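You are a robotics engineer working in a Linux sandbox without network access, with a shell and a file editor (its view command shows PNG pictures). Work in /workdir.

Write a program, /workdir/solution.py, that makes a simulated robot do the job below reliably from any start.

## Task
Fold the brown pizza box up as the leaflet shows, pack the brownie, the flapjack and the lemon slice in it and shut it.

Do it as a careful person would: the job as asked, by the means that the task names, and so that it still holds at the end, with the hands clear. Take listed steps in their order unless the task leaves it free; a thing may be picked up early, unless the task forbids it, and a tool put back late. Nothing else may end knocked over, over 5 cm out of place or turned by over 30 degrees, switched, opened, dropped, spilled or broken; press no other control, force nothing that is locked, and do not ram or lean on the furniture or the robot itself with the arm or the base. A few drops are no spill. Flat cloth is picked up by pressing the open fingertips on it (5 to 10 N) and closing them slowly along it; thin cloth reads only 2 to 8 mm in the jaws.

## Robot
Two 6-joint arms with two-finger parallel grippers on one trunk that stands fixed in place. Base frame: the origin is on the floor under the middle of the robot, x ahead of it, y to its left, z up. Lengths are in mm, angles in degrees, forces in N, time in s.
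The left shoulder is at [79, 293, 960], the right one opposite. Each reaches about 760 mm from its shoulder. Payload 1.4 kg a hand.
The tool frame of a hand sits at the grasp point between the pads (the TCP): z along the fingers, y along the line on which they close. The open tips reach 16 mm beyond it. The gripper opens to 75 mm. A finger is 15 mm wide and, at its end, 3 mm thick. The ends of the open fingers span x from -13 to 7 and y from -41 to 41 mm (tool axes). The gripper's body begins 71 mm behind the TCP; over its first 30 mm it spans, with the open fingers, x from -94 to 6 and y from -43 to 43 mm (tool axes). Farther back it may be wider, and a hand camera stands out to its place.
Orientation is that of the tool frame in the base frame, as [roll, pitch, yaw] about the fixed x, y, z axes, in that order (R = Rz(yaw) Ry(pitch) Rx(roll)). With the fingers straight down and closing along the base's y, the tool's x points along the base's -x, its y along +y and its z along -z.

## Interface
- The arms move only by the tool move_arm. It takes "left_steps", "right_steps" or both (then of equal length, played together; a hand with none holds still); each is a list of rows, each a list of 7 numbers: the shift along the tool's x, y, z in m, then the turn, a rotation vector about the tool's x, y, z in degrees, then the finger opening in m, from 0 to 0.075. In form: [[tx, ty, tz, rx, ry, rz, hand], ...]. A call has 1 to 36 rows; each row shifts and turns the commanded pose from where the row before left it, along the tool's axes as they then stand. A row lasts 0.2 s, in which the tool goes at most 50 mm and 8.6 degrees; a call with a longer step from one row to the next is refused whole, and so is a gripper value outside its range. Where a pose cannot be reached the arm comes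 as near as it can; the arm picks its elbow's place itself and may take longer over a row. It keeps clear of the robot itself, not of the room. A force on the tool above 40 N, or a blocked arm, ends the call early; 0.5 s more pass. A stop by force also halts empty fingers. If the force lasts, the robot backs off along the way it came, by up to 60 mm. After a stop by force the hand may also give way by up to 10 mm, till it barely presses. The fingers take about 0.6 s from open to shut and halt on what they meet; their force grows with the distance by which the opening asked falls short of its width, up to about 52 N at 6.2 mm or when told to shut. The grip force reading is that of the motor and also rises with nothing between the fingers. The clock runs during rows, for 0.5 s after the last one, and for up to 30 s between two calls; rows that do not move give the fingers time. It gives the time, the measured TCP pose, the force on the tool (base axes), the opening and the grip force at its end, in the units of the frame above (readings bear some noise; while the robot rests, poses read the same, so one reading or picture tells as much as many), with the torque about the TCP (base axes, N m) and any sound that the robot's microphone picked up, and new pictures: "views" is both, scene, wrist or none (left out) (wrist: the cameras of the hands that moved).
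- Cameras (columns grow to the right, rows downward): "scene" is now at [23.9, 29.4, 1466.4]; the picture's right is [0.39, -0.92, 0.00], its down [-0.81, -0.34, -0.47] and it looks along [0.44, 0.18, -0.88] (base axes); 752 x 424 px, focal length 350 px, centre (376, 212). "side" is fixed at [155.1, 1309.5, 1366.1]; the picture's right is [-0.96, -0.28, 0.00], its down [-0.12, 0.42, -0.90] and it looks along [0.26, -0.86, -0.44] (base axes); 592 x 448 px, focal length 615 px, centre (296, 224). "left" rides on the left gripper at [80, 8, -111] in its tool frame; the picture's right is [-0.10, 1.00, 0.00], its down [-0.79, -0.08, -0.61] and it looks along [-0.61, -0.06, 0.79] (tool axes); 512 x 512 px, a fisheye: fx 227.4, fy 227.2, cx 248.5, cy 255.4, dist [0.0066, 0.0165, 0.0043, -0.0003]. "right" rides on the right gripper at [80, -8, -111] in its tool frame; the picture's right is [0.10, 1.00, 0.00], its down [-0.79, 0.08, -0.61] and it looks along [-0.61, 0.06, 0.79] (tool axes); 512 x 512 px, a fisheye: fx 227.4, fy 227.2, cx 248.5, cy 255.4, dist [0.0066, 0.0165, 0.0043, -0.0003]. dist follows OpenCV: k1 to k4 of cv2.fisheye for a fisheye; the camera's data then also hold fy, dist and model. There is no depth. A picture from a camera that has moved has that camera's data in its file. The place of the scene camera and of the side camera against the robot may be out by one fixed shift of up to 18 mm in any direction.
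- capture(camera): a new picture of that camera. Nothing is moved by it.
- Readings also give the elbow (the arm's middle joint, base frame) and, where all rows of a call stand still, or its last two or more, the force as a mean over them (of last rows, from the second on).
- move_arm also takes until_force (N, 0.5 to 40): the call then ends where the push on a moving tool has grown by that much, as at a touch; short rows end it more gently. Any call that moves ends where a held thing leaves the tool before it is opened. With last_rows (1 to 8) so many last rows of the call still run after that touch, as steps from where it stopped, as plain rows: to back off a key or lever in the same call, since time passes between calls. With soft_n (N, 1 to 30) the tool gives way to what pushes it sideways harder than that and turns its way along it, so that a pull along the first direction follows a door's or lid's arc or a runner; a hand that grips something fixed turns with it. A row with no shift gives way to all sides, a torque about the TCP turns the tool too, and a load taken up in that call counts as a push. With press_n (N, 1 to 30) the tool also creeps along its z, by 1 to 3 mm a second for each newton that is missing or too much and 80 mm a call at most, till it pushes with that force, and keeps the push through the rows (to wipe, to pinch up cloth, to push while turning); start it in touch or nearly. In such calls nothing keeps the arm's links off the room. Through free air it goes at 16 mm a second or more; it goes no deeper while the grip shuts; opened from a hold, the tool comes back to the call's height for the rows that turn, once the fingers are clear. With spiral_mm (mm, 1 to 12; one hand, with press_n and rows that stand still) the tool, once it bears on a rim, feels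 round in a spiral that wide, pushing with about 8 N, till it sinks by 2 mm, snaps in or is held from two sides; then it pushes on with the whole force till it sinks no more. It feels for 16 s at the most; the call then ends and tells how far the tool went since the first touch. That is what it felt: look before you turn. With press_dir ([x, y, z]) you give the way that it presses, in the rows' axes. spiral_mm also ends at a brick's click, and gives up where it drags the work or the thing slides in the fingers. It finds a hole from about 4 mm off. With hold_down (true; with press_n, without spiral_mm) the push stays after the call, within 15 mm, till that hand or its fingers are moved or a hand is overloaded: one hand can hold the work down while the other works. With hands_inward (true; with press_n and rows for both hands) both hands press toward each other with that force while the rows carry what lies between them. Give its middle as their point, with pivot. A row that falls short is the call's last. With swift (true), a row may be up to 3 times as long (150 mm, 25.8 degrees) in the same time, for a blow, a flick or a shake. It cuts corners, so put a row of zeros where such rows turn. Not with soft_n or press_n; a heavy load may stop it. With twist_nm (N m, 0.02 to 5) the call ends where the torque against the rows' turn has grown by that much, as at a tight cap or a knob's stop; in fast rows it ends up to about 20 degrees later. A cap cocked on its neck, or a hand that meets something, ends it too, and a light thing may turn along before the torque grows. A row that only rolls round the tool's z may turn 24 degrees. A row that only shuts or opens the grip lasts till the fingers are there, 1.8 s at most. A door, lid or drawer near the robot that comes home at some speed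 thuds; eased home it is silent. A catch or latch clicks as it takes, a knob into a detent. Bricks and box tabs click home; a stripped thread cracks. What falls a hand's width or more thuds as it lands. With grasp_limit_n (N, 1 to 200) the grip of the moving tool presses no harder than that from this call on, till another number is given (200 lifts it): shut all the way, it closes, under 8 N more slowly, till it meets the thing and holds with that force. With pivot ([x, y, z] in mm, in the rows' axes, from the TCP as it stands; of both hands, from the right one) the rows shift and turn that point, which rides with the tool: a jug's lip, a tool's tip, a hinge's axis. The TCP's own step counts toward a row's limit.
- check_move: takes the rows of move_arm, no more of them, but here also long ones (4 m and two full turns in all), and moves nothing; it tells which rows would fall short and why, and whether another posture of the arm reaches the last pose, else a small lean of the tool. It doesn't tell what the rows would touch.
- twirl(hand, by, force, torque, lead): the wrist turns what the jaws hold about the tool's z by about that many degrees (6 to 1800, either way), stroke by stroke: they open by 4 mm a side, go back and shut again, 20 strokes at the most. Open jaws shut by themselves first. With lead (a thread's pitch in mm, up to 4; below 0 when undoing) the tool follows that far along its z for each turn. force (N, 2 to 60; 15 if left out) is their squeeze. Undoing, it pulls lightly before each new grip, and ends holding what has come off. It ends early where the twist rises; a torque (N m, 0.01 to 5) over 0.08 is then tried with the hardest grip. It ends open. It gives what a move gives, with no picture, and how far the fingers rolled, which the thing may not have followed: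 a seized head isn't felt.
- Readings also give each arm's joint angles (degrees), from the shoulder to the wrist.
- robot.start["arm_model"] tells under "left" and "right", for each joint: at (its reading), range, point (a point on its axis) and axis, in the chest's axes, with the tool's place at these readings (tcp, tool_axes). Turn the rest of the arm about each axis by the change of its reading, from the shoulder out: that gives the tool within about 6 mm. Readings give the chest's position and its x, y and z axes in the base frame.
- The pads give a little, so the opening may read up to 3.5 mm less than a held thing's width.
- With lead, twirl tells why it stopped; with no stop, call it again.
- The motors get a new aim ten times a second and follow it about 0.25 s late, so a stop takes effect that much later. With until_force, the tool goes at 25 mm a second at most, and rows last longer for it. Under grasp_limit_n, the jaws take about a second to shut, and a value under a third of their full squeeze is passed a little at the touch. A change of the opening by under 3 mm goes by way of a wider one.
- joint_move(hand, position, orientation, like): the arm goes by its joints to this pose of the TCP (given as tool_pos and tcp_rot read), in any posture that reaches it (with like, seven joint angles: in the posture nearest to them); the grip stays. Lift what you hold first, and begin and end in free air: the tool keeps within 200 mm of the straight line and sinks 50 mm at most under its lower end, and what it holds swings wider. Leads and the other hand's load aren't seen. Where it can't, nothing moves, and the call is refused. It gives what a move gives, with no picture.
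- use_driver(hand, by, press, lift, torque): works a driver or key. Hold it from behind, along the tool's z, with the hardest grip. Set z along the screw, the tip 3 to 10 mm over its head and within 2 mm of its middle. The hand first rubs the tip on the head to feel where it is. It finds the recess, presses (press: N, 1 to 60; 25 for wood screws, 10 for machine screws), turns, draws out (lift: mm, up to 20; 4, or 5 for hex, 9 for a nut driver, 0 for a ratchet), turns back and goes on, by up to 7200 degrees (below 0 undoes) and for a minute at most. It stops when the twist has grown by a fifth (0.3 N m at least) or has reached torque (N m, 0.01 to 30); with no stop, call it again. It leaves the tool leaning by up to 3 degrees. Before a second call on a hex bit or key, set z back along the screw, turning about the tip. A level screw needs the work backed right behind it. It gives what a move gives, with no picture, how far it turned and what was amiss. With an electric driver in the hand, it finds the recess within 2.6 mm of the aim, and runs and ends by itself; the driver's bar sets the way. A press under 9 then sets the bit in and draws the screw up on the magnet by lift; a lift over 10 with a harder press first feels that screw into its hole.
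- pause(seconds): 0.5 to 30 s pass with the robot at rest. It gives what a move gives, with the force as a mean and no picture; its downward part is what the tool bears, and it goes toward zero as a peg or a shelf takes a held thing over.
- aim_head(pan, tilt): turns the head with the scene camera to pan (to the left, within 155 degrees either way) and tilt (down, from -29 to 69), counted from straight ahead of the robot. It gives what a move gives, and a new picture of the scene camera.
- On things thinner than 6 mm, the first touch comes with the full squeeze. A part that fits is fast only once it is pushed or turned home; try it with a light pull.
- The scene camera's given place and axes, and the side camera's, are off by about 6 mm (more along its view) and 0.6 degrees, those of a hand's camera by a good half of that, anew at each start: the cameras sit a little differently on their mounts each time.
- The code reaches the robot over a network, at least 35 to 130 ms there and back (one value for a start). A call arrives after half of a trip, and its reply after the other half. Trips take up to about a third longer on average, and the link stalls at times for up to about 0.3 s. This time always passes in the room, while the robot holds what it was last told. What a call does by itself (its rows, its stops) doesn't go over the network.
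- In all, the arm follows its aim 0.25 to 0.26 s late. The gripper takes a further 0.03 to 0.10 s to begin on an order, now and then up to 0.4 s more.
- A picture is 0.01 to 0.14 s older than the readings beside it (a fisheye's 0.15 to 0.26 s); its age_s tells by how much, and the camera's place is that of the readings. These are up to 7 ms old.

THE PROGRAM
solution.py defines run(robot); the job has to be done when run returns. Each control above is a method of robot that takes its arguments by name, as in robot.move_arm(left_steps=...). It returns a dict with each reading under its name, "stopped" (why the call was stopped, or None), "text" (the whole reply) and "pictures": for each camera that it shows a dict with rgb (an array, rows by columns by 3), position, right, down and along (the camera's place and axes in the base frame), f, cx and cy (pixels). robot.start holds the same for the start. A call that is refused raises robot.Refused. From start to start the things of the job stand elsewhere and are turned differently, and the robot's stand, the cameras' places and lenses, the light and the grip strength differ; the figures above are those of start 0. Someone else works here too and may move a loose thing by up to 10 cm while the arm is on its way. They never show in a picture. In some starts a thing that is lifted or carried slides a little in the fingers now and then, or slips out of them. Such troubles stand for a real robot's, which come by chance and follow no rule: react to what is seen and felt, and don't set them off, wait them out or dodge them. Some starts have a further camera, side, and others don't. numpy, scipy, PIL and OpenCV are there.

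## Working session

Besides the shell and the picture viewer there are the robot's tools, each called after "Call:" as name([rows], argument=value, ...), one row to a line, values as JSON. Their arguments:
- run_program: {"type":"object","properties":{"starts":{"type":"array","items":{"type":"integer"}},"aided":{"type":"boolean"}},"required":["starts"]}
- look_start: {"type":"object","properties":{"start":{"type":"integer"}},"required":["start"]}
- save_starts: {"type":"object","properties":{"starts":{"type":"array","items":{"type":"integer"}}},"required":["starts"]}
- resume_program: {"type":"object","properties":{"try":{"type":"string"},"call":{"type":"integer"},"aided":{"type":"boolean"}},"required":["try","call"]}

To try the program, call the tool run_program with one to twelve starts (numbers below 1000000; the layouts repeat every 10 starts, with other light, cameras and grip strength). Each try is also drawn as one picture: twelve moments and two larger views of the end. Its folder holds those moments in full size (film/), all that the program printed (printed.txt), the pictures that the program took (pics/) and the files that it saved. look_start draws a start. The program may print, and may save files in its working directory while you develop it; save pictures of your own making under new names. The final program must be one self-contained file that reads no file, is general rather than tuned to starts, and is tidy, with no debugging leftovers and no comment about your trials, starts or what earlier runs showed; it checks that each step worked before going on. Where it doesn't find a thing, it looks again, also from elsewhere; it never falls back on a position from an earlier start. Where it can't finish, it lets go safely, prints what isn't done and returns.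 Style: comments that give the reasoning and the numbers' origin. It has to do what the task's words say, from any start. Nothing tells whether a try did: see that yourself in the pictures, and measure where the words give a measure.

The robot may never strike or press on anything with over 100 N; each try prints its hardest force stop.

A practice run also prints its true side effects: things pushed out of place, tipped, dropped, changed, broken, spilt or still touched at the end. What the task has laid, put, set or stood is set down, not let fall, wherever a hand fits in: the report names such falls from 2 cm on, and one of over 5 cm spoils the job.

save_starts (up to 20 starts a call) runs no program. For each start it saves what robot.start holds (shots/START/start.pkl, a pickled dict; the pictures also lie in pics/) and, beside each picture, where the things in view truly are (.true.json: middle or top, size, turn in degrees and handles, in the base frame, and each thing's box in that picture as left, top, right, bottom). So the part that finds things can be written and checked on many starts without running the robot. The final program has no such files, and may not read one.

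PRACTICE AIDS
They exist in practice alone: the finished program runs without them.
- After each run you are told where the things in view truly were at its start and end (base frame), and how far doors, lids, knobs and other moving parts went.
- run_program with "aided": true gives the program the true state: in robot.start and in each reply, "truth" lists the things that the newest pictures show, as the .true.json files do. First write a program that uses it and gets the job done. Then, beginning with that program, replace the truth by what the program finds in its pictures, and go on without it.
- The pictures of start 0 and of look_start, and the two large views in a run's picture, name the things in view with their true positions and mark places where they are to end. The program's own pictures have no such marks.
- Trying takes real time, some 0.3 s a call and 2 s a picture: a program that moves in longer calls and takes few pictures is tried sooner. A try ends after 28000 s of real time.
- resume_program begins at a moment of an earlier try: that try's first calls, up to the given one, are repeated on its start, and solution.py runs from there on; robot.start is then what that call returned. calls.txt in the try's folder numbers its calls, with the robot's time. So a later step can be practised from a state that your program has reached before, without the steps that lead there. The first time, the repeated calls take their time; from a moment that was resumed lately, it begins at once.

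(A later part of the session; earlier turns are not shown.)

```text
truly, at the end (base frame, mm): brown pizza box middle [431.0, 91.0, 741.0], turned 5.0 degrees; brownie middle [423.0, 154.0, 753.0], turned 2.0 degrees; brown pizza box inside top [431.0, 93.0, 743.0], turned 5.0 degrees; flapjack middle [425.0, 113.0, 753.0], turned 2.0 degrees; lemon slice middle [431.0, 52.0, 753.0], turned 5.0 degrees; brown pizza box left back ear middle [360.0, 179.0, 768.0], turned to 89.6 degrees (shut 90.0, open 0.0); brown pizza box back wall middle [422.0, 188.0, 768.0], turned to 89.7 degrees (shut 90.0, open 0.0); brown pizza box right back ear middle [484.0, 190.0, 768.0], turned to 89.6 degrees (shut 90.0, open 0.0); brown pizza box lid middle [430.0, 97.0, 791.0], turned to 92.4 degrees (shut 90.0, open 0.0); brown pizza box left lid wing middle [344.0, 86.0, 770.0], turned to 89.5 degrees (shut 90.0, open 0.0); brown pizza box left side middle [340.0, 83.0, 768.0], turned to 89.5 degrees (shut 90.0, open 0.0); brown pizza box right lid wing middle [517.0, 102.0, 770.0], turned to 89.7 degrees (shut 90.0, open 0.0); brown pizza box right side middle [522.0, 100.0, 768.0], turned to 89.5 degrees (shut 90.0, open 0.0); brown pizza box wall top middle [440.0, -2.0, 795.0], turned to 79.8 degrees (shut 90.0, open 0.0); brown pizza box left front ear middle [378.0, -7.0, 768.0], turned to 89.6 degrees (shut 90.0, open 0.0); brown pizza box lid flap middle [439.0, 6.0, 766.0], turned to 87.8 degrees (shut 90.0, open 0.0)
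truly, parts that move: brown pizza box left back ear turns from 90 (shut) to 0 (open) degrees: 0 at the start, -11.5 to 154.1 on the way, 89.6 at the end; brown pizza box left side turns from 90 (shut) to 0 (open) degrees: 0 at the start, 0 to 140.2 on the way, 89.5 at the end; brown pizza box left lid wing turns from 90 (shut) to 0 (open) degrees: 0 at the start, 0 to 150.9 on the way, 89.5 at the end; brown pizza box left front ear turns from 90 (shut) to 0 (open) degrees: -0 at the start, -11.5 to 148.1 on the way, 89.6 at the end; brown pizza box back wall turns from 90 (shut) to 0 (open) degrees: -0 at the start, -0.8 to 90.5 on the way, 89.7 at the end; brown pizza box lid turns from 90 (shut) to 0 (open) degrees: 0 at the start, -1.2 to 92.4 on the way, 92.4 at the end; brown pizza box inner wall turns from 90 (shut) to 0 (open) degrees: -0 at the start, -0 to 110.6 on the way, 99.3 at the end; brown pizza box wall top turns from 90 (shut) to 0 (open) degrees: -0 at the start, -0.3 to 98 on the way, 79.8 at the end
The box is folded, packed and shut.

start 552453: the program ran to its end; ended at 1023 s after 463 calls; force stops 0; side effects: none; picture: runs/085_start552453/film.png
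truly, at the start (base frame, mm): brown pizza box middle [457.0, 71.0, 741.0], turned 22.0 degrees; brownie middle [300.0, -272.0, 750.0], turned 165.0 degrees; brown pizza box inside top [456.0, 73.0, 743.0], turned 22.0 degrees; flapjack middle [467.0, -188.0, 750.0], turned -166.0 degrees; lemon slice middle [460.0, -303.0, 750.0], turned -168.0 degrees; brown pizza box left back ear middle [301.0, 140.0, 741.0], turned to 0.0 degrees (shut 90.0, open 0.0); brown pizza box left side middle [348.0, 26.0, 741.0], turned to 0.0 degrees (shut 90.0, open 0.0); brown pizza box back wall middle [410.0, 185.0, 741.0], turned to -0.0 degrees (shut 90.0, open 0.0); brown pizza box left lid wing middle [264.0, 257.0, 741.0], turned to 0.0 degrees (shut 90.0, open 0.0); brown pizza box left front ear middle [394.0, -87.0, 741.0], turned to -0.0 degrees (shut 90.0, open 0.0); brown pizza box lid middle [365.0, 294.0, 741.0], turned to 0.0 degrees (shut 90.0, open 0.0); brown pizza box front wall middle [504.0, -43.0, 741.0], turned to -0.0 degrees (shut 90.0, open 0.0); brown pizza box inner wall middle [526.0, -98.0, 741.0], turned to -0.0 degrees (shut 90.0, open 0.0); brown pizza box wall top middle [515.0, -70.0, 741.0], turned to -0.0 degrees (shut 90.0, open 0.0); brown pizza box right back ear middle [520.0, 230.0, 741.0], turned to 0.0 degrees (shut 90.0, open 0.0); brown pizza box right side middle [566.0, 116.0, 741.0], turned to 0.0 degrees (shut 90.0, open 0.0)
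truly, at the end (base frame, mm): brown pizza box middle [429.0, 75.0, 741.0], turned 4.0 degrees; brownie middle [427.0, 35.0, 753.0], turned -177.0 degrees; brown pizza box inside top [429.0, 77.0, 743.0], turned 4.0 degrees; flapjack middle [420.0, 137.0, 753.0], turned 178.0 degrees; lemon slice middle [420.0, 95.0, 753.0], turned 179.0 degrees; brown pizza box left back ear middle [360.0, 163.0, 768.0], turned to 91.2 degrees (shut 90.0, open 0.0); brown pizza box back wall middle [422.0, 172.0, 768.0], turned to 89.4 degrees (shut 90.0, open 0.0); brown pizza box right back ear middle [485.0, 173.0, 768.0], turned to 89.6 degrees (shut 90.0, open 0.0); brown pizza box lid middle [428.0, 81.0, 791.0], turned to 92.6 degrees (shut 90.0, open 0.0); brown pizza box left lid wing middle [342.0, 72.0, 770.0], turned to 89.3 degrees (shut 90.0, open 0.0); brown pizza box left side middle [337.0, 69.0, 768.0], turned to 89.6 degrees (shut 90.0, open 0.0); brown pizza box right lid wing middle [516.0, 84.0, 770.0], turned to 89.4 degrees (shut 90.0, open 0.0); brown pizza box right side middle [520.0, 81.0, 768.0], turned to 89.5 degrees (shut 90.0, open 0.0); brown pizza box wall top middle [435.0, -18.0, 795.0], turned to 79.8 degrees (shut 90.0, open 0.0); brown pizza box left front ear middle [373.0, -22.0, 768.0], turned to 89.6 degrees (shut 90.0, open 0.0); brown pizza box lid flap middle [435.0, -11.0, 766.0], turned to 87.5 degrees (shut 90.0, open 0.0)
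truly, parts that move: brown pizza box left back ear turns from 90 (shut) to 0 (open) degrees: 0 at the start, -14.4 to 158.5 on the way, 91.2 at the end; brown pizza box left side turns from 90 (shut) to 0 (open) degrees: 0 at the start, 0 to 141.6 on the way, 89.6 at the end; brown pizza box back wall turns from 90 (shut) to 0 (open) degrees: -0 at the start, -2.5 to 90.5 on the way, 89.4 at the end; brown pizza box left lid wing turns from 90 (shut) to 0 (open) degrees: 0 at the start, -0.3 to 151.2 on the way, 89.3 at the end; brown pizza box left front ear turns from 90 (shut) to 0 (open) degrees: -0 at the start, -14.4 to 143.7 on the way, 89.6 at the end; brown pizza box lid turns from 90 (shut) to 0 (open) degrees: 0 at the start, -1.3 to 92.6 on the way, 92.6 at the end; brown pizza box front wall turns from 90 (shut) to 0 (open) degrees: -0 at the start, -0 to 90.9 on the way, 89.6 at the end; brown pizza box inner wall turns from 90 (shut) to 0 (open) degrees: -0 at the start, -0 to 108.8 on the way, 99.3 at the end
The box is folded, packed and shut.
```

```bash
cd /workdir; cat dev/h_cake.py
```

```text
# ---------------------------------------------------------------- the cakes

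GRASP = 8          # the fingers' ends above a cake's underside: the arm may be 4 mm off
LEAN = 10          # more, and the fingers' sloping backs would meet the far wall inside the box
OFF = 12           # for the same reason a cake is held so far from its middle, toward the camera
PACK_PLACE = (420, 15, 22)      # in the right hand's reach, with its front toward the cakes
HANDY = (430, -200)             # where the right hand takes a cake most easily
# Where each cake is laid, from the box's middle toward the lid, and where it is then pushed to, so that there is
# room for the fingers beside the next. The box fills from the back, so no cake is carried over another.
SLOTS = ((36, 68), (-4, 26), (-38, -38))


def cake_axes(yaw):
    """Jaws across a cake whose length lies along `yaw`; the camera is at the end that `yaw` points from."""
    return frame(-UP, -heading(yaw)) @ turn((0, -LEAN, 0))


def cake_grip(place, yaw, z):
    """The tip's pose for holding a cake, z mm above the table."""
    return vec(*place[:2], TABLE + z) - OFF * heading(yaw), cake_axes(yaw)


def patch(place, length=CAKE[0], width=CAKE[1]):
    """A rectangle on the table."""
    return place[:2] + np.array(whole([(length / 2, -width / 2), (length / 2, width / 2)])) @ turn(UP * place[2])[:2, :2].T


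def apart(a, b):
    """The gap between two convex patches of the table, each given by its points; below 0 if they overlap."""
    pairs = (ConvexHull(a).equations, b), (ConvexHull(b).equations, a)
    return max((points @ edges[:, :2].T + edges[:, 2]).min(0).max() for edges, points in pairs)


def footprint(box):
    """The corners of all the box's panels, seen from above."""
    return np.concatenate(box.corners())[:, :2]


class Packer(Lidder):
    """Handles the cakes, all with the right hand."""
    taken = None       # the pose in which the right hand took the cake that it holds
    packed = ()        # the cakes that have been given a slot
    laid = ()          # those that have been set down in the box

    def grasp_yaw(self, x, y, yaw):
        """Of the two ways round to take a cake, the one that leaves more room, and that room: to the joints'
        limits, or from the hand's camera (110 mm behind the tip) to the robot's own stand."""
        def room(a):
            return min(x - (110 + OFF) * cosd(a) - 200, *(self.arms['right'].solve(*cake_grip((x, y), a, z))[1] for z in (5, 86)))
        best = max(yaw, yaw + 180, key=room)
        return best, room(best)

    def graspable(self, name, place=None, room=12, spare=0):
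        """Whether the hand gets to a cake, and its open fingers down both sides of it. They span 76 mm at the
        height of a cake's top, and 100 mm at that of the box's walls."""
        place = self.cakes[name].place if place is None else place
        yaw, joints = self.grasp_yaw(*place)
        if self.in_box(place):      # the jaws open 8 mm less there, and the fingers' sloping backs need 88 mm
            span, hand = 68, patch(vec(*(place + 30 * heading(yaw))[:2], yaw), 116, 90)
            clear = abs(self.box.local(np.c_[hand, np.full(4, TABLE)])[:, :2]).max() < BASE_W + 3
        else:
            span, clear = 76, self.box.angles['front'] < 80 or apart(patch(place, 44, 100), footprint(self.box)) > spare
        others = [patch(cake.place) for n, cake in self.cakes.items() if n != name]
        return clear and joints > room and all(apart(patch(place, 44, span), other) > spare for other in others)

    def cake_in(self, view, cake, within):
        """The cake as a picture shows it, if it lies within so many mm of where it is thought to be."""
        # A wall in the shade has the brownie's colour.
        walls = [self.box] if cake.floor == TABLE and self.box.angles['front'] > 80 else []
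        seen, score = search(cake, view, vec(*within), np.arange(-90, 90, 10), walls)
        LOG('   cake', cake.name, '%.2f' % score)   #D
        # A cake in full view scores about 0.8, a brown drawing on the leaflet half that. In the box, a wall may hide half.
        least = 0.5 if cake.floor == TABLE else 0.25
        return refine(seen, [view], {'place': (10, 10, 10)}, (4, 2, 1.5)) if score > least else None

    def find_cakes(self, *names):
        """Looks for cakes on the whole table: with the scene camera, then with the right hand's."""
        low, high = vec(self.edge, self.end), vec(780, 330)
        self.park('right')
        for spot in (None, (400, -200), (550, -150), (420, 0)):
            if spot:
                self.move(right=self.look_way('right', vec(*spot, TABLE + 200)), rest=2)
            view = self.hand_view('right') if spot else self.scene_view()
            found = {name: self.cake_in(view, Cake(name, *(low + high) / 2, 0), (high - low) / 2) for name in names}
            self.cakes.update({name: cake for name, cake in found.items() if cake})
            for c in found.values(): c and versus(self, 'found', c)   #D
            names = [name for name in names if not found[name]]
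            if not names:
                return
        raise Failed('the %s is nowhere to be seen' % names[0])

    def hover(self, name, way_for):
        """Brings the right hand over a cake, and follows it if the hand's camera shows it elsewhere."""
        for _ in range(3):
            cake = self.cakes[name]
            self.move(right=way_for(cake.place), rest=2)
            seen = self.cake_in(self.hand_view('right'), cake, (130, 130))
            if not seen:
                raise Failed('the %s is not where it was' % name)
            self.cakes[name] = seen
            versus(self, 'hover', seen)   #D
            if seen.distance(cake.place) < 20:
                break
        return self.cakes[name].place

    def draw(self, name, goal):
        """Presses on the top of a cake that the fingers do not get round, and draws it to where they do. It takes 6
        N, as the joints' friction can swallow half of that."""
        inside = self.in_box(self.cakes[name].place)

        def pose(p, first):
            return cake_axes(self.box.place[2]) if inside else hand_axes('right', p, self.least_lean('right', [first], 90), 0, 90)

        def over(place):
            p = vec(*place[:2], TABLE + 80)
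            return Way(p, pose(p, p), 0, free=True)
        place, z = self.hover(name, over), self.cakes[name].floor + CAKE[2]
        points = np.linspace((*place[:2], z), (*goal[:2], z), 9)
        if inside:      # the fingers' sloping backs keep clear of the far wall
            points -= max(self.in_box(place)[0] - 10, 0) * self.box.R[:, 0]
        axes = [pose(p, points[0] + 40 * UP) for p in points]
        points = [p + lowest(R) * UP for p, R in zip(points, axes)]
        self.move(right=Way(points[0] + 26 * UP, axes[0], speed=20))      # above a cake that stands on its side
        self.settle('right', within=2)
        self.move(right=[Way(points[0], axes[0], speed=4), Way(points[0], axes[0], push=-6 * UP)])
        where(self, 'right', 'pressed')   #D
        self.move(right=[Way(p, R, push=6 * (0.4 * unit(p - o) - UP), speed=15) for p, o, R in zip(points[1:], points, axes[1:])])
        where(self, 'right', 'drawn')   #D
        self.move(right=[Way(points[-1], axes[-1]), Way(points[-1] + 70 * UP, axes[-1])])

    def lift(self, name):
        """Takes a cake across its width and lifts it. It is soft, so the grip is only 12 N."""
        def over(place, z=86, **more):
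            p, R = cake_grip(place, self.grasp_yaw(*place)[0], z + was.floor - TABLE)
            return Way(p, R, 56 if self.in_box(place) else 64, **more)
        arm, was = self.arms['right'], self.cakes[name]
        place = self.hover(name, lambda place: over(place, free=True))
        if was.distance(place) > 25 and not self.graspable(name):
            raise Failed('the %s has been moved to where the fingers do not get round it' % name)
        self.move(right=[over(place, 60), over(place, 36)])
        self.settle('right', within=2)
        # A last look from just above it, as someone may have moved it while the hand came down.
        seen = self.cake_in(self.hand_view('right'), self.cakes[name], (110, 110))
        if seen: versus(self, 'low', seen)   #D
        if seen and seen.distance(place) > 15:
            raise Failed('the %s has been moved' % name)
        self.move(right=[over(place, GRASP + 6, speed=12), over(place, GRASP, speed=3)])
        if self.miss('right')[2] > 8:
            raise Failed('a finger has landed on the %s' % name)
        self.settle('right', within=1.5)
        where(self, 'right', 'round')   #D
        self.play({'right': [(arm.told, 0.0)]}, rest=6, grasp_limit_n=12)
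        fingers(self, 'right', 'cake')   #D
        self.taken = arm.aim
        if abs(arm.opening - CAKE[2]) < 4:
            self.lay_flat()
            raise Failed('the %s stood on its side' % name)
        if not 35 < arm.opening < 44:
            raise Failed('the fingers did not get the %s across its width' % name)
        p, R = self.taken
        self.move(right=[Way(p + 12 * UP, R, speed=6), Way(p + 80 * UP, R, speed=22)], rest=2, carrying=True)

    def lay_flat(self):
        """Tips over the cake between the fingers by a push near its top, toward the middle of the box if it
        lies in there, or else away from the box. The jaws open wide enough for it to go down between them."""
        (p, R), self.taken = self.taken, None
        across = R[:, 1] * np.sign(R[:, 1] @ (p - self.box.at(0, 0, 0))) * (-1 if self.in_box(p) else 1)
        self.release('right', Way(p, R, 64), grasp_limit_n=200)
        self.move(right=[Way(p + 22 * UP, R, speed=8), Way(p + 22 * UP + 45 * across, R, speed=4)])

    def bring_over(self, p, R):
        """Carries a cake at a height where it clears the box's walls (58 mm) by 2 cm."""
        induce_drop(self, p, R)   #D
        self.move(right=Way((*p[:2], TABLE + 88), R, speed=30, free=True), rest=2, carrying=True)
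        self.settle('right', within=2)

    def set_down(self, p, R):
        """Lowers the held cake till it bears on what is under it, and only then opens the fingers."""
        self.move(right=[Way(p + 7 * UP, R, speed=12), Way(p, R, speed=3), Way(p, R, push=-1.2 * UP)], carrying=True)
        fingers(self, 'right', 'laid')   #D
        if self.miss('right')[2] > 11:      # half a cake's height
            raise Failed('something lies under the cake')
        self.let_go()

    def let_go(self):
        """Opens the fingers just enough to come free, since a wall or another cake may be near."""
        arm = self.arms['right']
        self.play({'right': [(arm.told, max(50.0, arm.opening + 5))]}, rest=3, grasp_limit_n=200)
        self.taken = None
        self.move(right=Way(arm.aim[0] + 30 * UP, arm.aim[1], speed=12))

    def put_down(self):
        """A cake that is still in the fingers goes back to where it was taken from."""
        arm = self.arms['right']
        if self.taken and 35 < arm.opening < 44:
            p, R = arm.pose()
            self.move(right=Way((*p[:2], TABLE + 88), R, speed=15))
            self.bring_over(*self.taken)
            self.set_down(*self.taken)
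        elif self.taken:
            self.let_go()
        super().put_down()

    def free_spot(self, name, keep_out, drawn):
        """A place for a cake where the fingers get round it, as near the table's corner as can be, so
        that there is room for the next. One that is drawn keeps its turn, needs a free way, and gets
        12 mm to spare, as it lags the fingers."""
        cake = self.cakes[name]
        others = [c.place for n, c in self.cakes.items() if n != name]
        spots = [vec(x, y, yaw) for x in np.arange(self.edge + 35, 560, 10) for y in np.arange(-290, -140, 10)
                 for yaw in ([cake.place[2]] if drawn else (90, 0))]
        for spot in sorted(spots, key=lambda s: cake.distance(s) if drawn else s[0] + 0.5 * abs(s[1] + 230) - s[2] / 3):
            ground = patch(spot)
            way = np.r_[ground, patch(cake.place)]
            if ((ground.min(0) > (self.edge + 10, self.end + 6)).all() and apart(ground, keep_out) > (0 if drawn else 15)
                    and all(apart(patch(spot, 104, 68), patch(other, 104, 68)) > 0 for other in others)
                    and not (drawn and any(apart(way, other) < min(4, apart(way[4:], other) - 2) for other in map(patch, others)))
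                    and self.graspable(name, spot, *((22, 12) if drawn else (15, 0)))):
                return spot

    def shift(self, name, spot):
        """Sets a cake down elsewhere on the table."""
        self.lift(name)
        p, R = cake_grip(spot, self.grasp_yaw(*spot)[0], GRASP)
        self.bring_over(p, R)
        self.set_down(p, R)

    def clear_cakes(self):
        """Moves any cake aside that lies where the box will be slid and folded."""
        places = np.linspace(self.sides_place(), np.add(EARS_PLACE, (0, -15, 0)), 4)
        keep_out = np.concatenate([footprint(Box(*place)) for place in places])
        self.park(*HANDS)
        for _ in range(9):
            self.find_cakes(*CAKES)
            names = [n for n, cake in self.cakes.items() if apart(patch(cake.place), keep_out) < 6]
            names.sort(key=lambda n: self.cakes[n].place[0])
            plans = [(n, not self.graspable(n), self.free_spot(n, keep_out, not self.graspable(n))) for n in names]
            plans = [plan for plan in plans if plan[2] is not None]
            LOG('clear', names, plans)   #D
            if not plans:
                return
            name, far, spot = plans[0]
            if self.attempt('moving the %s aside' % name, lambda: (self.draw if far else self.shift)(name, spot)):
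                self.withdraw()

    def in_box(self, place):
        """A cake's place in the box's frame, or None if it lies outside."""
        x, y, _ = self.box.local(vec(*place[:2], TABLE))
        return (x, y) if self.box.angles['front'] > 80 and max(abs(x), abs(y)) < BASE_W else None

    def lay(self, name, y):
        """Puts the held cake across the box. A last look tells whether it has slid along the fingers, or the box has moved."""
        for _ in range(3):
            box = self.box
            self.bring_over(box.at(-22, y, 0), cake_axes(box.place[2]))
            view, (p, R) = self.hand_view('right'), self.arms['right'].pose()
            self.box = self.seen_in(view)
            if self.box.distance(box.place) < 15:
                break
        # The cake's end is where its colour stops, on a line from the fingers toward the camera.
        along = np.arange(10, 100)
        own = sample(view.coloured(name), view.pixels(p - GRASP * UP + along[:, None] * unit(R[:, 0] * (1, 1, 0))))
        slid = along[np.cumsum(2 * own - 1).argmax()] - CAKE[0] / 2
        LOG('   slid', slid)   #D
        if abs(slid + OFF) > 22:
            raise Failed('the %s has slid in the fingers' % name)
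        # Beyond x = -12 the fingers' sloping backs would meet the far wall.
        p, R = self.box.at(min(slid - 4, -12), y, FACE + GRASP), cake_axes(self.box.place[2])
        self.move(right=Way(p + 62 * UP, R, speed=10), carrying=True)
        self.settle('right', within=3)
        self.set_down(p, R)
        self.cakes[name] = Cake(name, *(p - slid * self.box.R[:, 0])[:2], self.box.place[2], TABLE + CARD)
        self.laid += (name,)

    def shove(self, name, slot):
        """The open fingers need room beside a cake, so the last of its way toward the back wall is a push."""
        (x, y), R = self.in_box(self.cakes[name].place), cake_axes(self.box.place[2])

        def way(y, z, **more):
            return Way(self.box.at(min(x, -12), y, FACE + z), R, **more)
        if self.arms['right'].aim[0][2] > TABLE + 60:
            self.move(right=way(y - 34, 80, gap=0, free=True))
        # The shut fingers come down 14 mm from the cake's side, and touch it 24 mm from its middle.
        self.move(right=[way(y - 34, 38, gap=0), way(y - 34, 9, speed=12), way(slot - 24, 9, speed=5),
                         way(slot - 42, 9), way(slot - 42, 38)])

    def look_for(self, name):
        """Looks into the box for a cake and for those before it; then round the table, if it is not there."""
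        before, view = self.box, self.look(hand='right')
        for n in self.packed:
            seen = self.cake_in(view, Cake(n, *self.box.place, TABLE + CARD), (76, 76))
            if seen:
                self.cakes[n] = seen
                versus(self, 'inside', seen)   #D
            elif n != name:      # hidden behind a wall; it goes where the box goes
                x, y, yaw = self.cakes[n].place
                p = self.box.at(*before.local(vec(x, y, TABLE)))
                self.cakes[n].place = vec(*p[:2], yaw + self.box.place[2] - before.place[2])
        if not (seen and self.in_box(seen.place)):
            self.find_cakes(name, *(n for n in CAKES if n not in self.packed))

    def in_the_way(self, name):
        """Whether the lid's wings or its flap, which come down 85 mm from the middle, would land on a cake."""
        corners = self.box.local(np.c_[patch(self.cakes[name].place), np.full(4, TABLE)])
        return abs(corners[:, 0]).max() > 82 or corners[:, 1].min() < -84

    def pack_one(self, name, y, slot):
        """Lays a cake in the box at y and pushes it to its slot. Each round does what the last look shows to be
        missing."""
        draws = []

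        def inside():
            return self.in_box(self.cakes[name].place)

        def placed():
            """One that has slipped into the box is taken up and laid properly, unless the fingers get no room for that."""
            return inside() and (name in self.laid or len(draws) > 2 and not self.graspable(name))

        def short():
            return slot > y and inside()[1] < slot - 12

        def step():
            if not placed() and self.graspable(name):
                self.lift(name)
                self.lay(name, y)
            elif not inside():
                spot = self.free_spot(name, footprint(self.box), True)
                return self.draw(name, HANDY if spot is None else spot)
            elif not placed() or self.in_the_way(name):
                draws.append(name)
                return self.draw(name, self.box.at(-10, min(y, 0), 0))
            if short():
                self.shove(name, slot)
            self.move(right=Way(self.arms['right'].aim[0] + 50 * UP, self.arms['right'].aim[1]))

        def done():
            return placed() and not short() and not self.in_the_way(name)
        self.insist('packing the ' + name, done, step, lambda: self.look_for(name), 9)

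    def pack(self):
        """Brings the open box near the cakes, and packs them one by one."""
        def step():
            self.take_wall()
            self.carry(*PACK_PLACE)
            self.leave_wall()
            self.park(*HANDS)
        self.insist('bringing the box to the cakes', lambda: self.box.distance(PACK_PLACE) < 30, step,
                    lambda: self.look(hand='right'))
        self.find_cakes(*(n for n in CAKES if n not in self.packed))
        mark(self, 'M')   #D
        for k, slot in enumerate(SLOTS):
            if k == len(self.packed):      # the nearest goes first, which makes room for drawing the far ones in
                self.packed += (min((n for n in CAKES if n not in self.packed),
                                    key=lambda n: (not self.graspable(n), np.hypot(*(self.cakes[n].place[:2] - HANDY)))),)
            self.pack_one(self.packed[k], *slot)
        mark(self, 'M1')   #D
```

```bash
cd /workdir; tail -32 runs/085_start86895/calls.txt | tr '\n' ';'; ls runs/085_start86895/pics/*.png | tail -12; python3 - <<'E'
import cv2,numpy as np,glob
fs=sorted(glob.glob('/workdir/runs/085_start86895/pics/*.png'))[-8:]
tiles=[]
for f in fs:
    im=cv2.imread(f)
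    if im.shape[1]>600: im=im[:,200:624]
    im=cv2.resize(im,(380,380),interpolation=cv2.INTER_AREA); cv2.putText(im,f.split('/')[-1][:-4],(2,14),0,.5,(0,255,255),1); tiles.append(im)
cv2.imwrite('/workdir/tmp/a.png',np.vstack([np.hstack(tiles[:4]),np.hstack(tiles[4:])]))
E
```

```text
394 900.0 s move_arm;395 901.2 s move_arm;396 904.8 s move_arm;397 906.9 s move_arm;398 908.9 s move_arm;399 910.5 s move_arm;400 911.9 s move_arm;401 917.3 s move_arm;402 921.2 s move_arm;403 921.3 s capture;404 925.2 s move_arm;405 926.4 s move_arm;406 926.5 s capture;407 929.8 s move_arm;408 929.8 s capture;409 931.7 s move_arm;410 931.7 s capture;411 934.0 s move_arm;412 934.0 s capture;413 937.9 s move_arm;414 942.1 s move_arm;415 942.1 s capture;416 946.0 s move_arm;417 947.3 s move_arm;418 947.3 s capture;419 950.6 s move_arm;420 950.7 s capture;421 952.5 s move_arm;422 952.6 s capture;423 954.8 s move_arm;424 954.9 s capture;425 958.8 s move_arm;runs/085_start86895/pics/439_right.png
runs/085_start86895/pics/444_right.png
runs/085_start86895/pics/454_right.png
runs/085_start86895/pics/457_scene.png
runs/085_start86895/pics/459_right.png
runs/085_start86895/pics/461_right.png
runs/085_start86895/pics/463_right.png
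runs/085_start86895/pics/466_right.png
runs/085_start86895/pics/469_scene.png
runs/085_start86895/pics/471_right.png
runs/085_start86895/pics/473_right.png
runs/085_start86895/pics/475_right.png
```

View /workdir/tmp/a.png

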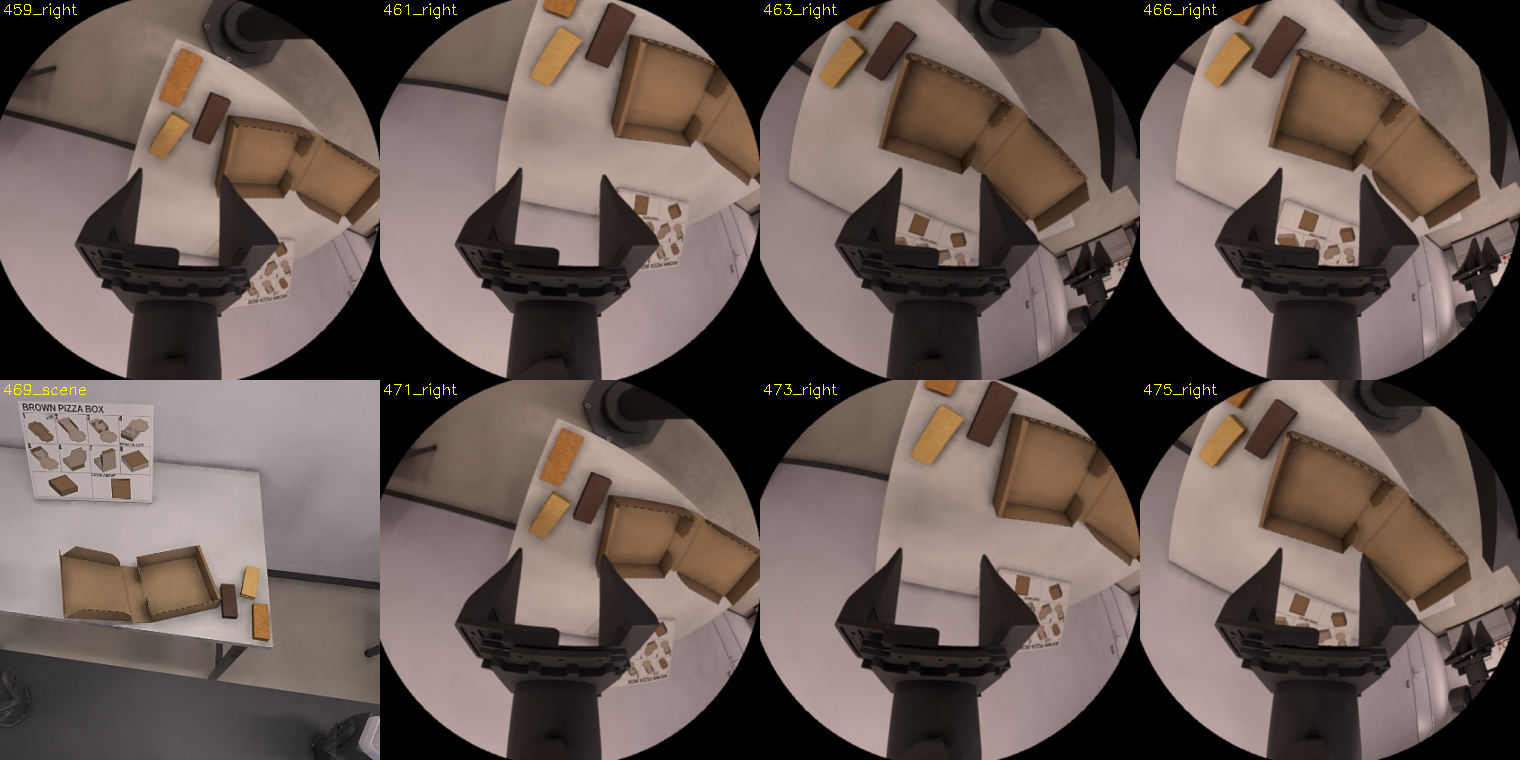

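```bash
cd /workdir; cat dev/c_see.py
```

```text
# ---------------------------------------------------------------- seeing

# Colours as the logs of red over blue ("warmth") and of red over green: light and shade leave these as they are.
# They are the medians over each thing's top in the cameras' pictures.
COLOURS = {'grey': (0, 0), 'card': (0.42, 0.16), 'brownie': (0.42, 0.28), 'flapjack': (0.93, 0.32), 'lemon slice': (1.04, 0.13)}
CRUMB = (0.28, 0.21)      # the brownie's underside, which shows if it has turned over in a fall
CAKES = ('brownie', 'flapjack', 'lemon slice')
WARM = 0.22      # half way from grey to card


class View:
    """A picture with its camera's place p and axes R (columns: right, down, along)."""

    def __init__(self, picture):
        self.lens = {k: v for k, v in picture.items() if k in ('f', 'fy', 'cx', 'cy', 'dist')}
        self.lens['cx'] -= 0.5       # the arrays count from a pixel's middle, the lens from its corner
        self.lens['cy'] -= 0.9
        self.p = vec(*picture['position'])
        self.R = Rotation.from_matrix(np.c_[picture['right'], picture['down'], picture['along']]).as_matrix()
        self.rgb = gaussian_filter(np.asarray(picture['rgb'], np.float32), (0.6, 0.6, 0))
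        # Most bright things in view (table, wall, leaflet) are grey, which tells the exposure and the colour cast.
        logs = np.log(self.rgb + 4)
        logs -= np.median(logs[logs[..., 2] > np.percentile(logs[..., 2], 85)], 0)
        self.blue, self.hue = logs[..., 2], logs[..., :1] - logs[..., :0:-1]
        self.warmth = self.hue[..., 0]
        dark = (self.blue < -0.8) & (self.warmth < 0.15)      # the hands, and what is in their way
        self.robot = cv2.dilate(cv2.morphologyEx(dark.astype(np.float32), cv2.MORPH_OPEN, np.ones((3, 3))), np.ones((5, 5)))

    def coloured(self, name):
        """Where the picture has a thing's colour."""
        hue = gaussian_filter(self.hue, (0.8, 0.8, 0))
        off = {n: np.linalg.norm((hue - c) * (1, 2), axis=2) for n, c in COLOURS.items()}
        # CRUMB counts only where it is dark: card that blurs into the table has much the same hue.
        off['brownie'] = np.minimum(off['brownie'], np.linalg.norm((hue - CRUMB) * (1, 2), axis=2) + (self.blue > -1.1))
        return np.float32((off[name] == np.min(list(off.values()), 0)) & (off[name] < 0.3))

    def pixels(self, P):
        """Where points of the room lie in the picture, through a pinhole or a fisheye."""
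        x, y, z = np.moveaxis((P - self.p) @ self.R, -1, 0)
        L = self.lens
        if 'dist' in L:
            r = np.hypot(x, y) + 1e-9
            t = np.arctan2(r, z)
            s = t * np.polyval([*L['dist'][::-1], 1], t * t) / r
        else:
            s = 1 / np.maximum(z, 1e-3)
        return np.stack([L['cx'] + L['f'] * x * s, L['cy'] + L.get('fy', L['f']) * y * s], -1)

    def ray(self, u, v):
        """The direction in the room that a pixel looks in."""
        L = self.lens
        x, y = (u - L['cx']) / L['f'], (v - L['cy']) / L.get('fy', L['f'])
        if 'dist' not in L:
            return self.R @ unit((x, y, 1))
        t = r = np.hypot(x, y) + 1e-9
        for _ in range(12):
            t = r / np.polyval([*L['dist'][::-1], 1], t * t)
        return self.R @ vec(np.sin(t) * x / r, np.sin(t) * y / r, np.cos(t))

    def shows(self, uv):
        """Whether pixels lie inside the picture; a fisheye's is round."""
        h, w = self.warmth.shape
        ok = (uv[..., 0] > 4) & (uv[..., 0] < w - 5) & (uv[..., 1] > 4) & (uv[..., 1] < h - 5)
        if 'dist' in self.lens:
            ok &= np.hypot(uv[..., 0] - self.lens['cx'], uv[..., 1] - self.lens['cy']) < 248
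        return ok


def sample(image, uv):
    """An image's values between its pixels."""
    return map_coordinates(image, [uv[..., 1], uv[..., 0]], order=1, mode='nearest')


def rims(thing, sides, pick):
    """Outline points in the room, each on the given side of its face's thickness."""
    R, t = thing.poses()
    face = thing.faces.face[pick]
    return np.einsum('nij,nj->ni', R[face], thing.faces.at[pick] + sides[:, None] * UP) + t[face]


class Outline:
    """Where a camera should see a thing's faces end in front of something else."""

    def __init__(self, thing, view, only=None):
        faces = thing.faces
        R, t = thing.poses()
        pick = np.nonzero(np.isin(faces.face, range(len(R)) if only is None else only))[0]
        P, N = rims(thing, np.zeros(len(pick)), pick), R[faces.face[pick], :, 2]
        O = np.einsum('nij,nj->ni', R[faces.face[pick]], faces.out[pick])
        w = np.cross(P - view.p, np.cross(N, O))
        w *= (np.where(np.sum(w * O, 1) < 0, -1, 1) / (np.linalg.norm(w, axis=1) + 1e-9))[:, None]
        sides = faces.half * np.sign(np.sum(w * N, 1))
        P = P + sides[:, None] * N
        # A ray just outside the outline has to pass every face, or meet it well behind.
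        rays = P + 1.5 * w - view.p
        behind = np.full(len(P), np.inf)
        for Rk, tk, hull in zip(R, t, faces.hulls):
            eye, d = (view.p - tk) @ Rk, rays @ Rk
            far = -eye[2] / np.where(abs(d[:, 2]) < 1e-9, 1e-9, d[:, 2])
            inside = ((eye[:2] + far[:, None] * d[:, :2]) @ hull[:, :2].T + hull[:, 2] < 0.5).all(1)
            behind = np.where(inside & (far > 0), np.minimum(behind, (far - 1) * np.linalg.norm(rays, axis=1)), behind)
        uv = view.pixels(P)
        keep = (behind > 12) & view.shows(uv)
        self.view, self.pick, self.sides, self.uv = view, pick[keep], sides[keep], uv[keep]
        self.clear = np.isinf(behind[keep])
        along = view.pixels(P[keep] + np.cross(N, O)[keep]) - self.uv
        self.m = np.c_[along[:, 1], -along[:, 0]] / (np.linalg.norm(along, axis=1)[:, None] + 1e-9)
        self.m *= np.where(np.sum(self.m * (view.pixels((P + w)[keep]) - self.uv), 1) < 0, -1, 1)[:, None]

    def steps(self, reach):
        """The best step across the outline within so many pixels: its place, its height, and whether
        the thing shows there at all. Card and cakes are darker in blue than the table, and a cut
        edge is darker than the card behind it."""
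        view, s = self.view, np.arange(-reach - 3.5, reach + 3.51, 0.5)
        X = self.uv[:, None] + s[None, :, None] * self.m[:, None]
        along = self.m[:, None, ::-1] * (1.5, -1.5)
        blue = sum(sample(view.blue, X + k * along) for k in (-1, 0, 1)) / 3
        warm = sample(view.warmth, X)
        inner, outer = warm[:, :-12], warm[:, 12:]
        fitting = (inner > WARM) & np.where(self.clear[:, None], inner - outer > 0.15, outer > WARM)
        score = (blue[:, 8:-4] - blue[:, 4:-8]) * fitting
        # Among clear steps the nearer is preferred; a parabola then places it between the samples.
        k, rows = (np.minimum(score, 0.25 + 0.3 * score) * (1 - 0.3 * (s[6:-6] / (reach + 1)) ** 2)).argmax(1), np.arange(len(X))
        k = k.clip(1, score.shape[1] - 2)
        a, b, c = score[rows, k - 1], score[rows, k], score[rows, k + 1]
        d = s[6:-6][k] + np.clip(0.25 * (a - c) / np.minimum(a - 2 * b + c, -1e-6), -0.5, 0.5)
        hidden = sample(view.robot, self.uv) > 0.3
        return self.uv + d[:, None] * self.m, np.where(hidden, 0, b), ~hidden


def agreement(thing, views, only=None, reach=1.0):
    """Of the outline's points that show, how many have an edge under them, and how many there are."""
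    found = [Outline(thing, view, only).steps(reach) for view in views]
    # A step of 0.16 in the log of blue stands well above the pictures' grain, and counts in full.
    return sum(np.clip(height / 0.16, 0, 1).sum() for _, height, _ in found), sum(shown.sum() for _, _, shown in found)


def refine(thing, views, spread, reaches=(6, 3, 1.5), only=None):
    """Fits a thing's place and some of its angles to the edges in the pictures. `spread` tells by how much each of
    them may be off: 'place' (x, y, yaw), or a crease. Each round looks for edges within fewer pixels (`reaches`);
    `only` limits it to some of the faces."""
    names = [n for n in spread if n != 'place']
    start = np.r_[thing.place, [thing.angles[n] for n in names]]
    size = np.r_[spread['place'], [spread[n] for n in names]]

    def posed(x):
        return thing.moved(x[:3], **dict(zip(names, x[3:])))
    x = start
    for reach in reaches:
        marks = []
        for view in views:
            line = Outline(posed(x), view, only)
            found, height, _ = line.steps(reach)
            ok = height > 0.1
            marks.append((view, line.sides[ok], line.pick[ok], found[ok], line.m[ok] * np.where(line.clear[ok], 1, 0.5)[:, None]))

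        def misfit(x):
            now = posed(x)
            return np.concatenate([np.sum((view.pixels(rims(now, sides, pick)) - found) * m, 1)
                                   for view, sides, pick, found, m in marks] + [(x - start) / size])
        x = least_squares(misfit, x, loss='cauchy', f_scale=max(0.5, reach / 4), x_scale=size, max_nfev=25).x
        x = x.clip(start - 6 * size, start + 6 * size)      # an angle that the picture hardly shows would run away
    return posed(x)


def scan(box, views, name, least=0):
    """Tries a crease at all angles, the front and the back wall together with the creases that hang on
    them. The likeliest few are fitted, and that is kept whose edges are then best seen."""
    lids = [dict(back=a, lid=b) for a in range(0, 96, 6) for b in range(0, 97, 4)]
    # Unless the inner wall is right in, the front wall springs back by 40 degrees or more.
    tries = {'front': [dict(front=a, top=b / 2, inner=b / 2) for a in range(0, 51, 5) for b in range(0, 121, 10)]
             + [dict(front=90, top=80, inner=100)],
             'back': [angles for angles in lids if sum(angles.values()) < 100],      # a lid that is open
             'lid': lids                                                             # or one that may be shut
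             }.get(name, [{name: a} for a in range(least, 88 if 'side' in name else 125 if 'ear' in name else 100, 3)])

    def merit(box, reach=1.5):
        hits, count = agreement(box, views, family(next(iter(tries[0]))), reach)
        return hits - 0.45 * count      # a point without an edge costs nearly as much as one with an edge gains
    boxes = [box.moved(**angles) for angles in tries]
    if len(tries[0]) > 1:
        spread = {'place': (3, 3, 2), **dict.fromkeys(tries[0], 5.0)}
        boxes = [refine(b, views, spread, (4, 2)) for b in sorted(boxes, key=lambda b: merit(b, 4))[-5:]]
    return max(boxes, key=merit)


CELL = 3.0      # mm a pixel in pictures of the table from straight above


def from_above(view, low, high):
    """Points of a patch of the table, where they lie in the picture, and whether they show."""
    x, y = np.meshgrid(np.arange(low[0], high[0], CELL), np.arange(low[1], high[1], CELL))
    P = np.stack([x, y, np.full_like(x, TABLE)], -1)
    uv = view.pixels(P)
    return P, uv, view.shows(uv) & ((P - view.p) @ view.R[:, 2] > 0)


def shadow(thing, view, low, shape, grow=0.0):
    """The part of a patch of the table that a thing hides from a camera."""
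    mask = np.zeros(shape, np.uint8)
    for P in thing.corners():
        d = P - view.p
        d[:, 2] = np.minimum(d[:, 2], -30)
        flat = view.p[:2] + d[:, :2] * ((TABLE - view.p[2]) / d[:, 2:])
        cv2.fillPoly(mask, [np.round((flat - low) / CELL * 16).astype(np.int32)], 1, shift=4)
    return cv2.distanceTransform(1 - mask, cv2.DIST_L2, 3) * CELL <= grow


def search(thing, view, within, turns, others=()):
    """Slides the thing's shape over the table, `within` so many mm in x and y and at each of the turns; what the
    `others` hide is left out. Returns the best place and a score of 1 at most: how much of a 12 mm rim inside its
    outline is dark or brown, and outside it is not, times the share of its middle that has its colour."""
    size = 12 * CELL + max(np.linalg.norm(P[:, :2] - thing.place[:2], axis=1).max() + 1.5 * (P[:, 2].max() - TABLE)
                           for P in thing.corners())
    low = thing.place[:2] - size
    P, uv, shown = from_above(view, low - within, low + 2 * size + within)
    solid = np.float32((view.warmth > WARM) | (view.blue < -0.55))
    if thing.name == 'card':      # cakes count as part of the box, since they may lie in it
        own = np.float32(view.warmth > WARM)
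    else:                         # for a cake, card and the other cakes count as ground
        own = view.coloured(thing.name)
        ground = sum(view.coloured(n) for n in ('card', *CAKES) if n != thing.name)
        solid *= 1 - cv2.morphologyEx(ground, cv2.MORPH_OPEN, np.ones((5, 5)))
    shown &= sample(view.robot * (1 - cv2.dilate(own, np.ones((9, 9)))), uv) < 0.5
    for other in others:
        shown &= ~shadow(other, view, low - within, shown.shape, 6)
    solid, own = (2 * sample(solid, uv) - 1) * shown, np.where(shown, sample(own, uv), 0.3)

    def mean(image, weight):
        return cv2.matchTemplate(np.float32(image), np.float32(weight / abs(weight).sum()), cv2.TM_CCORR)
    best = (-np.inf, None)
    for spin in turns:
        mask = shadow(thing.moved(thing.place + (0, 0, spin)), view, low, (int(2 * size / CELL),) * 2).astype(np.uint8)
        inside, outside = (cv2.distanceTransform(m, cv2.DIST_L2, 3) * CELL for m in (mask, 1 - mask))
        rim = np.where(mask, inside < 13, -1.0 * (outside < 13))
        score = mean(solid, rim) * np.minimum(1.4 * mean(own, 1.0 * (inside > 9)), 1)
        row, column = np.unravel_index(score.argmax(), score.shape)
        if score.max() > best[0]:
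            best = score.max(), thing.moved(thing.place + (*(vec(column, row) * CELL - within), spin))
    return best[1], best[0]


def table_edges(view):
    """The x of the table's near edge and the y of its right end: long straight steps from grey up to white."""
    P, uv, shown = from_above(view, (170, -650), (700, 500))
    blue = sample(view.blue, uv)
    grey = shown & (sample(view.warmth, uv) < WARM)

    def edge(blue, grey):
        step = np.clip(blue[:, 4:] - blue[:, :-4], 0, 0.3) * (grey[:, 4:] & grey[:, :-4] & (blue[:, 4:] > -0.35))
        return gaussian_filter(step.sum(0), 1).argmax() + 2
    near = edge(blue, grey)
    return P[0, near, 0], P[edge(blue[:200, near:].T, grey[:200, near:].T), 0, 1]


def fit_camera(view, box, shift, spin, reaches):
    """Moves a camera, which may be out by so many mm and degrees, until the flat blank's outline falls
    on its picture. Returns the fit's information matrix, or None where the outline is not there."""
    prior = np.repeat((shift, spin), 3) / 0.3      # against a scatter of 0.3 pixels
    start, x = (view.p, view.R), np.zeros(6)

    def place(x):
        view.p, view.R = start[0] + x[:3], turn(x[3:]) @ start[1]
    for reach in reaches:
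        line = Outline(box, view)
        found, height, _ = line.steps(reach)
        ok = height > 0.15
        P = rims(box, line.sides[ok], line.pick[ok])

        def misfit(x):
            place(x)
            return np.r_[np.sum((view.pixels(P) - found[ok]) * line.m[ok], 1), x / prior]
        fit = least_squares(misfit, x, loss='cauchy', f_scale=max(0.5, reach / 6))
        x = fit.x
        place(x)
    if np.sum(abs(fit.fun[:-6]) < 0.7) < max(70, 0.65 * ok.sum()):
        place(np.zeros(6))
        return None
    return fit.jac.T @ fit.jac


def finger_end(view, guess):
    """The pixel where a finger ends, or None. It is the topmost point of a dark shape that comes up from below.
    Each mm that the camera is out on its mount shifts it by 1.5 pixels, so a wide look comes before the fine one."""
    for step in (0.5, 0.25):
        uv = guess + step * np.stack(np.meshgrid(np.arange(-56, 56), np.arange(-44, 68)), -1)
        grey = sample(view.rgb[..., 0], uv)
        dark, light = np.percentile(grey[-30:], 4), np.median(grey[:40])
        shape = grey < (dark + light) / 2
        label = cv2.connectedComponents(shape.astype(np.uint8))[1]
        if light < 1.7 * dark or not shape[-1].any():
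            return None
        shape = label == np.bincount(label[-1][shape[-1]]).argmax()
        top = np.nonzero(shape.any(1))[0][0]
        if not 4 <= top <= 96:
            return None
        guess = vec(uv[top:top + 4, :, 0][shape[top:top + 4]].mean(), uv[top, 0, 1])
    return guess


def tip_offset(view, p, R, gap):
    """How far the fingers' ends lie from where the camera's data put them (tool axes), or None.
    Of each end the camera sees the corner at x = 7."""
    half = gap / 2 + 1.5
    guesses = [view.pixels(p + R @ vec(7, s * half, 16)) for s in (-1, 1)]
    ends = [finger_end(view, guess) for guess in guesses]
    # Both are off alike, unless one has merged with something dark. 15 pixels allow for a camera 18 mm too near or far.
    if any(end is None for end in ends) or np.linalg.norm(np.diff(np.subtract(ends, guesses), axis=0)) > 15:
        return None
    rays = [view.ray(*end) for end in ends]
    far = np.linalg.lstsq(np.c_[-rays[0], rays[1]], 2 * half * R[:, 1], rcond=None)[0]
    return R.T @ (view.p + (far[0] * rays[0] + far[1] * rays[1]) / 2 - p) - vec(7, 0, 16)


# How far an arm's faults may be expected to go: joint zeros, base, camera (degrees and mm).
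FAULT_SIZE = vec(1.5, 1.5, 1.5, 2.5, 2, 2.5, 6, 6, 6, 1, 1, 1, 4, 4, 4, 1, 1, 2)


def calibrate(arms, places, sightings):
    """Fits both arms' faults, and the places where the blank has lain, to the hand cameras' views of it."""
    def misfit(x):
        boxes, out = [Box(*place) for place in x[36:].reshape(-1, 3)], []
        for hand, q, way, (lens_p, lens_R), k, (p_in_box, R_in_box), weight in sightings:
            p, R = arms[hand].mount(q, way, x[:18] if hand == 'left' else x[18:36])
            out.append(weight @ np.r_[p + R @ lens_p - boxes[k].at(*p_in_box), turn_of(R @ lens_R @ (boxes[k].R @ R_in_box).T)])
        return np.r_[np.ravel(out), x[:36] / np.tile(FAULT_SIZE, 2), (x[36:] - np.ravel(places)) / 30]

    start = np.r_[arms['left'].fault, arms['right'].fault, np.ravel(places)]
    fit = least_squares(misfit, start, loss='soft_l1', f_scale=2, ftol=1e-4)
    arms['left'].fault, arms['right'].fault = fit.x[:18], fit.x[18:36]
    LOG('resid', fit.fun[:6 * len(sightings)].reshape(-1, 6).std(0))   #D
    return list(fit.x[36:].reshape(-1, 3))
```

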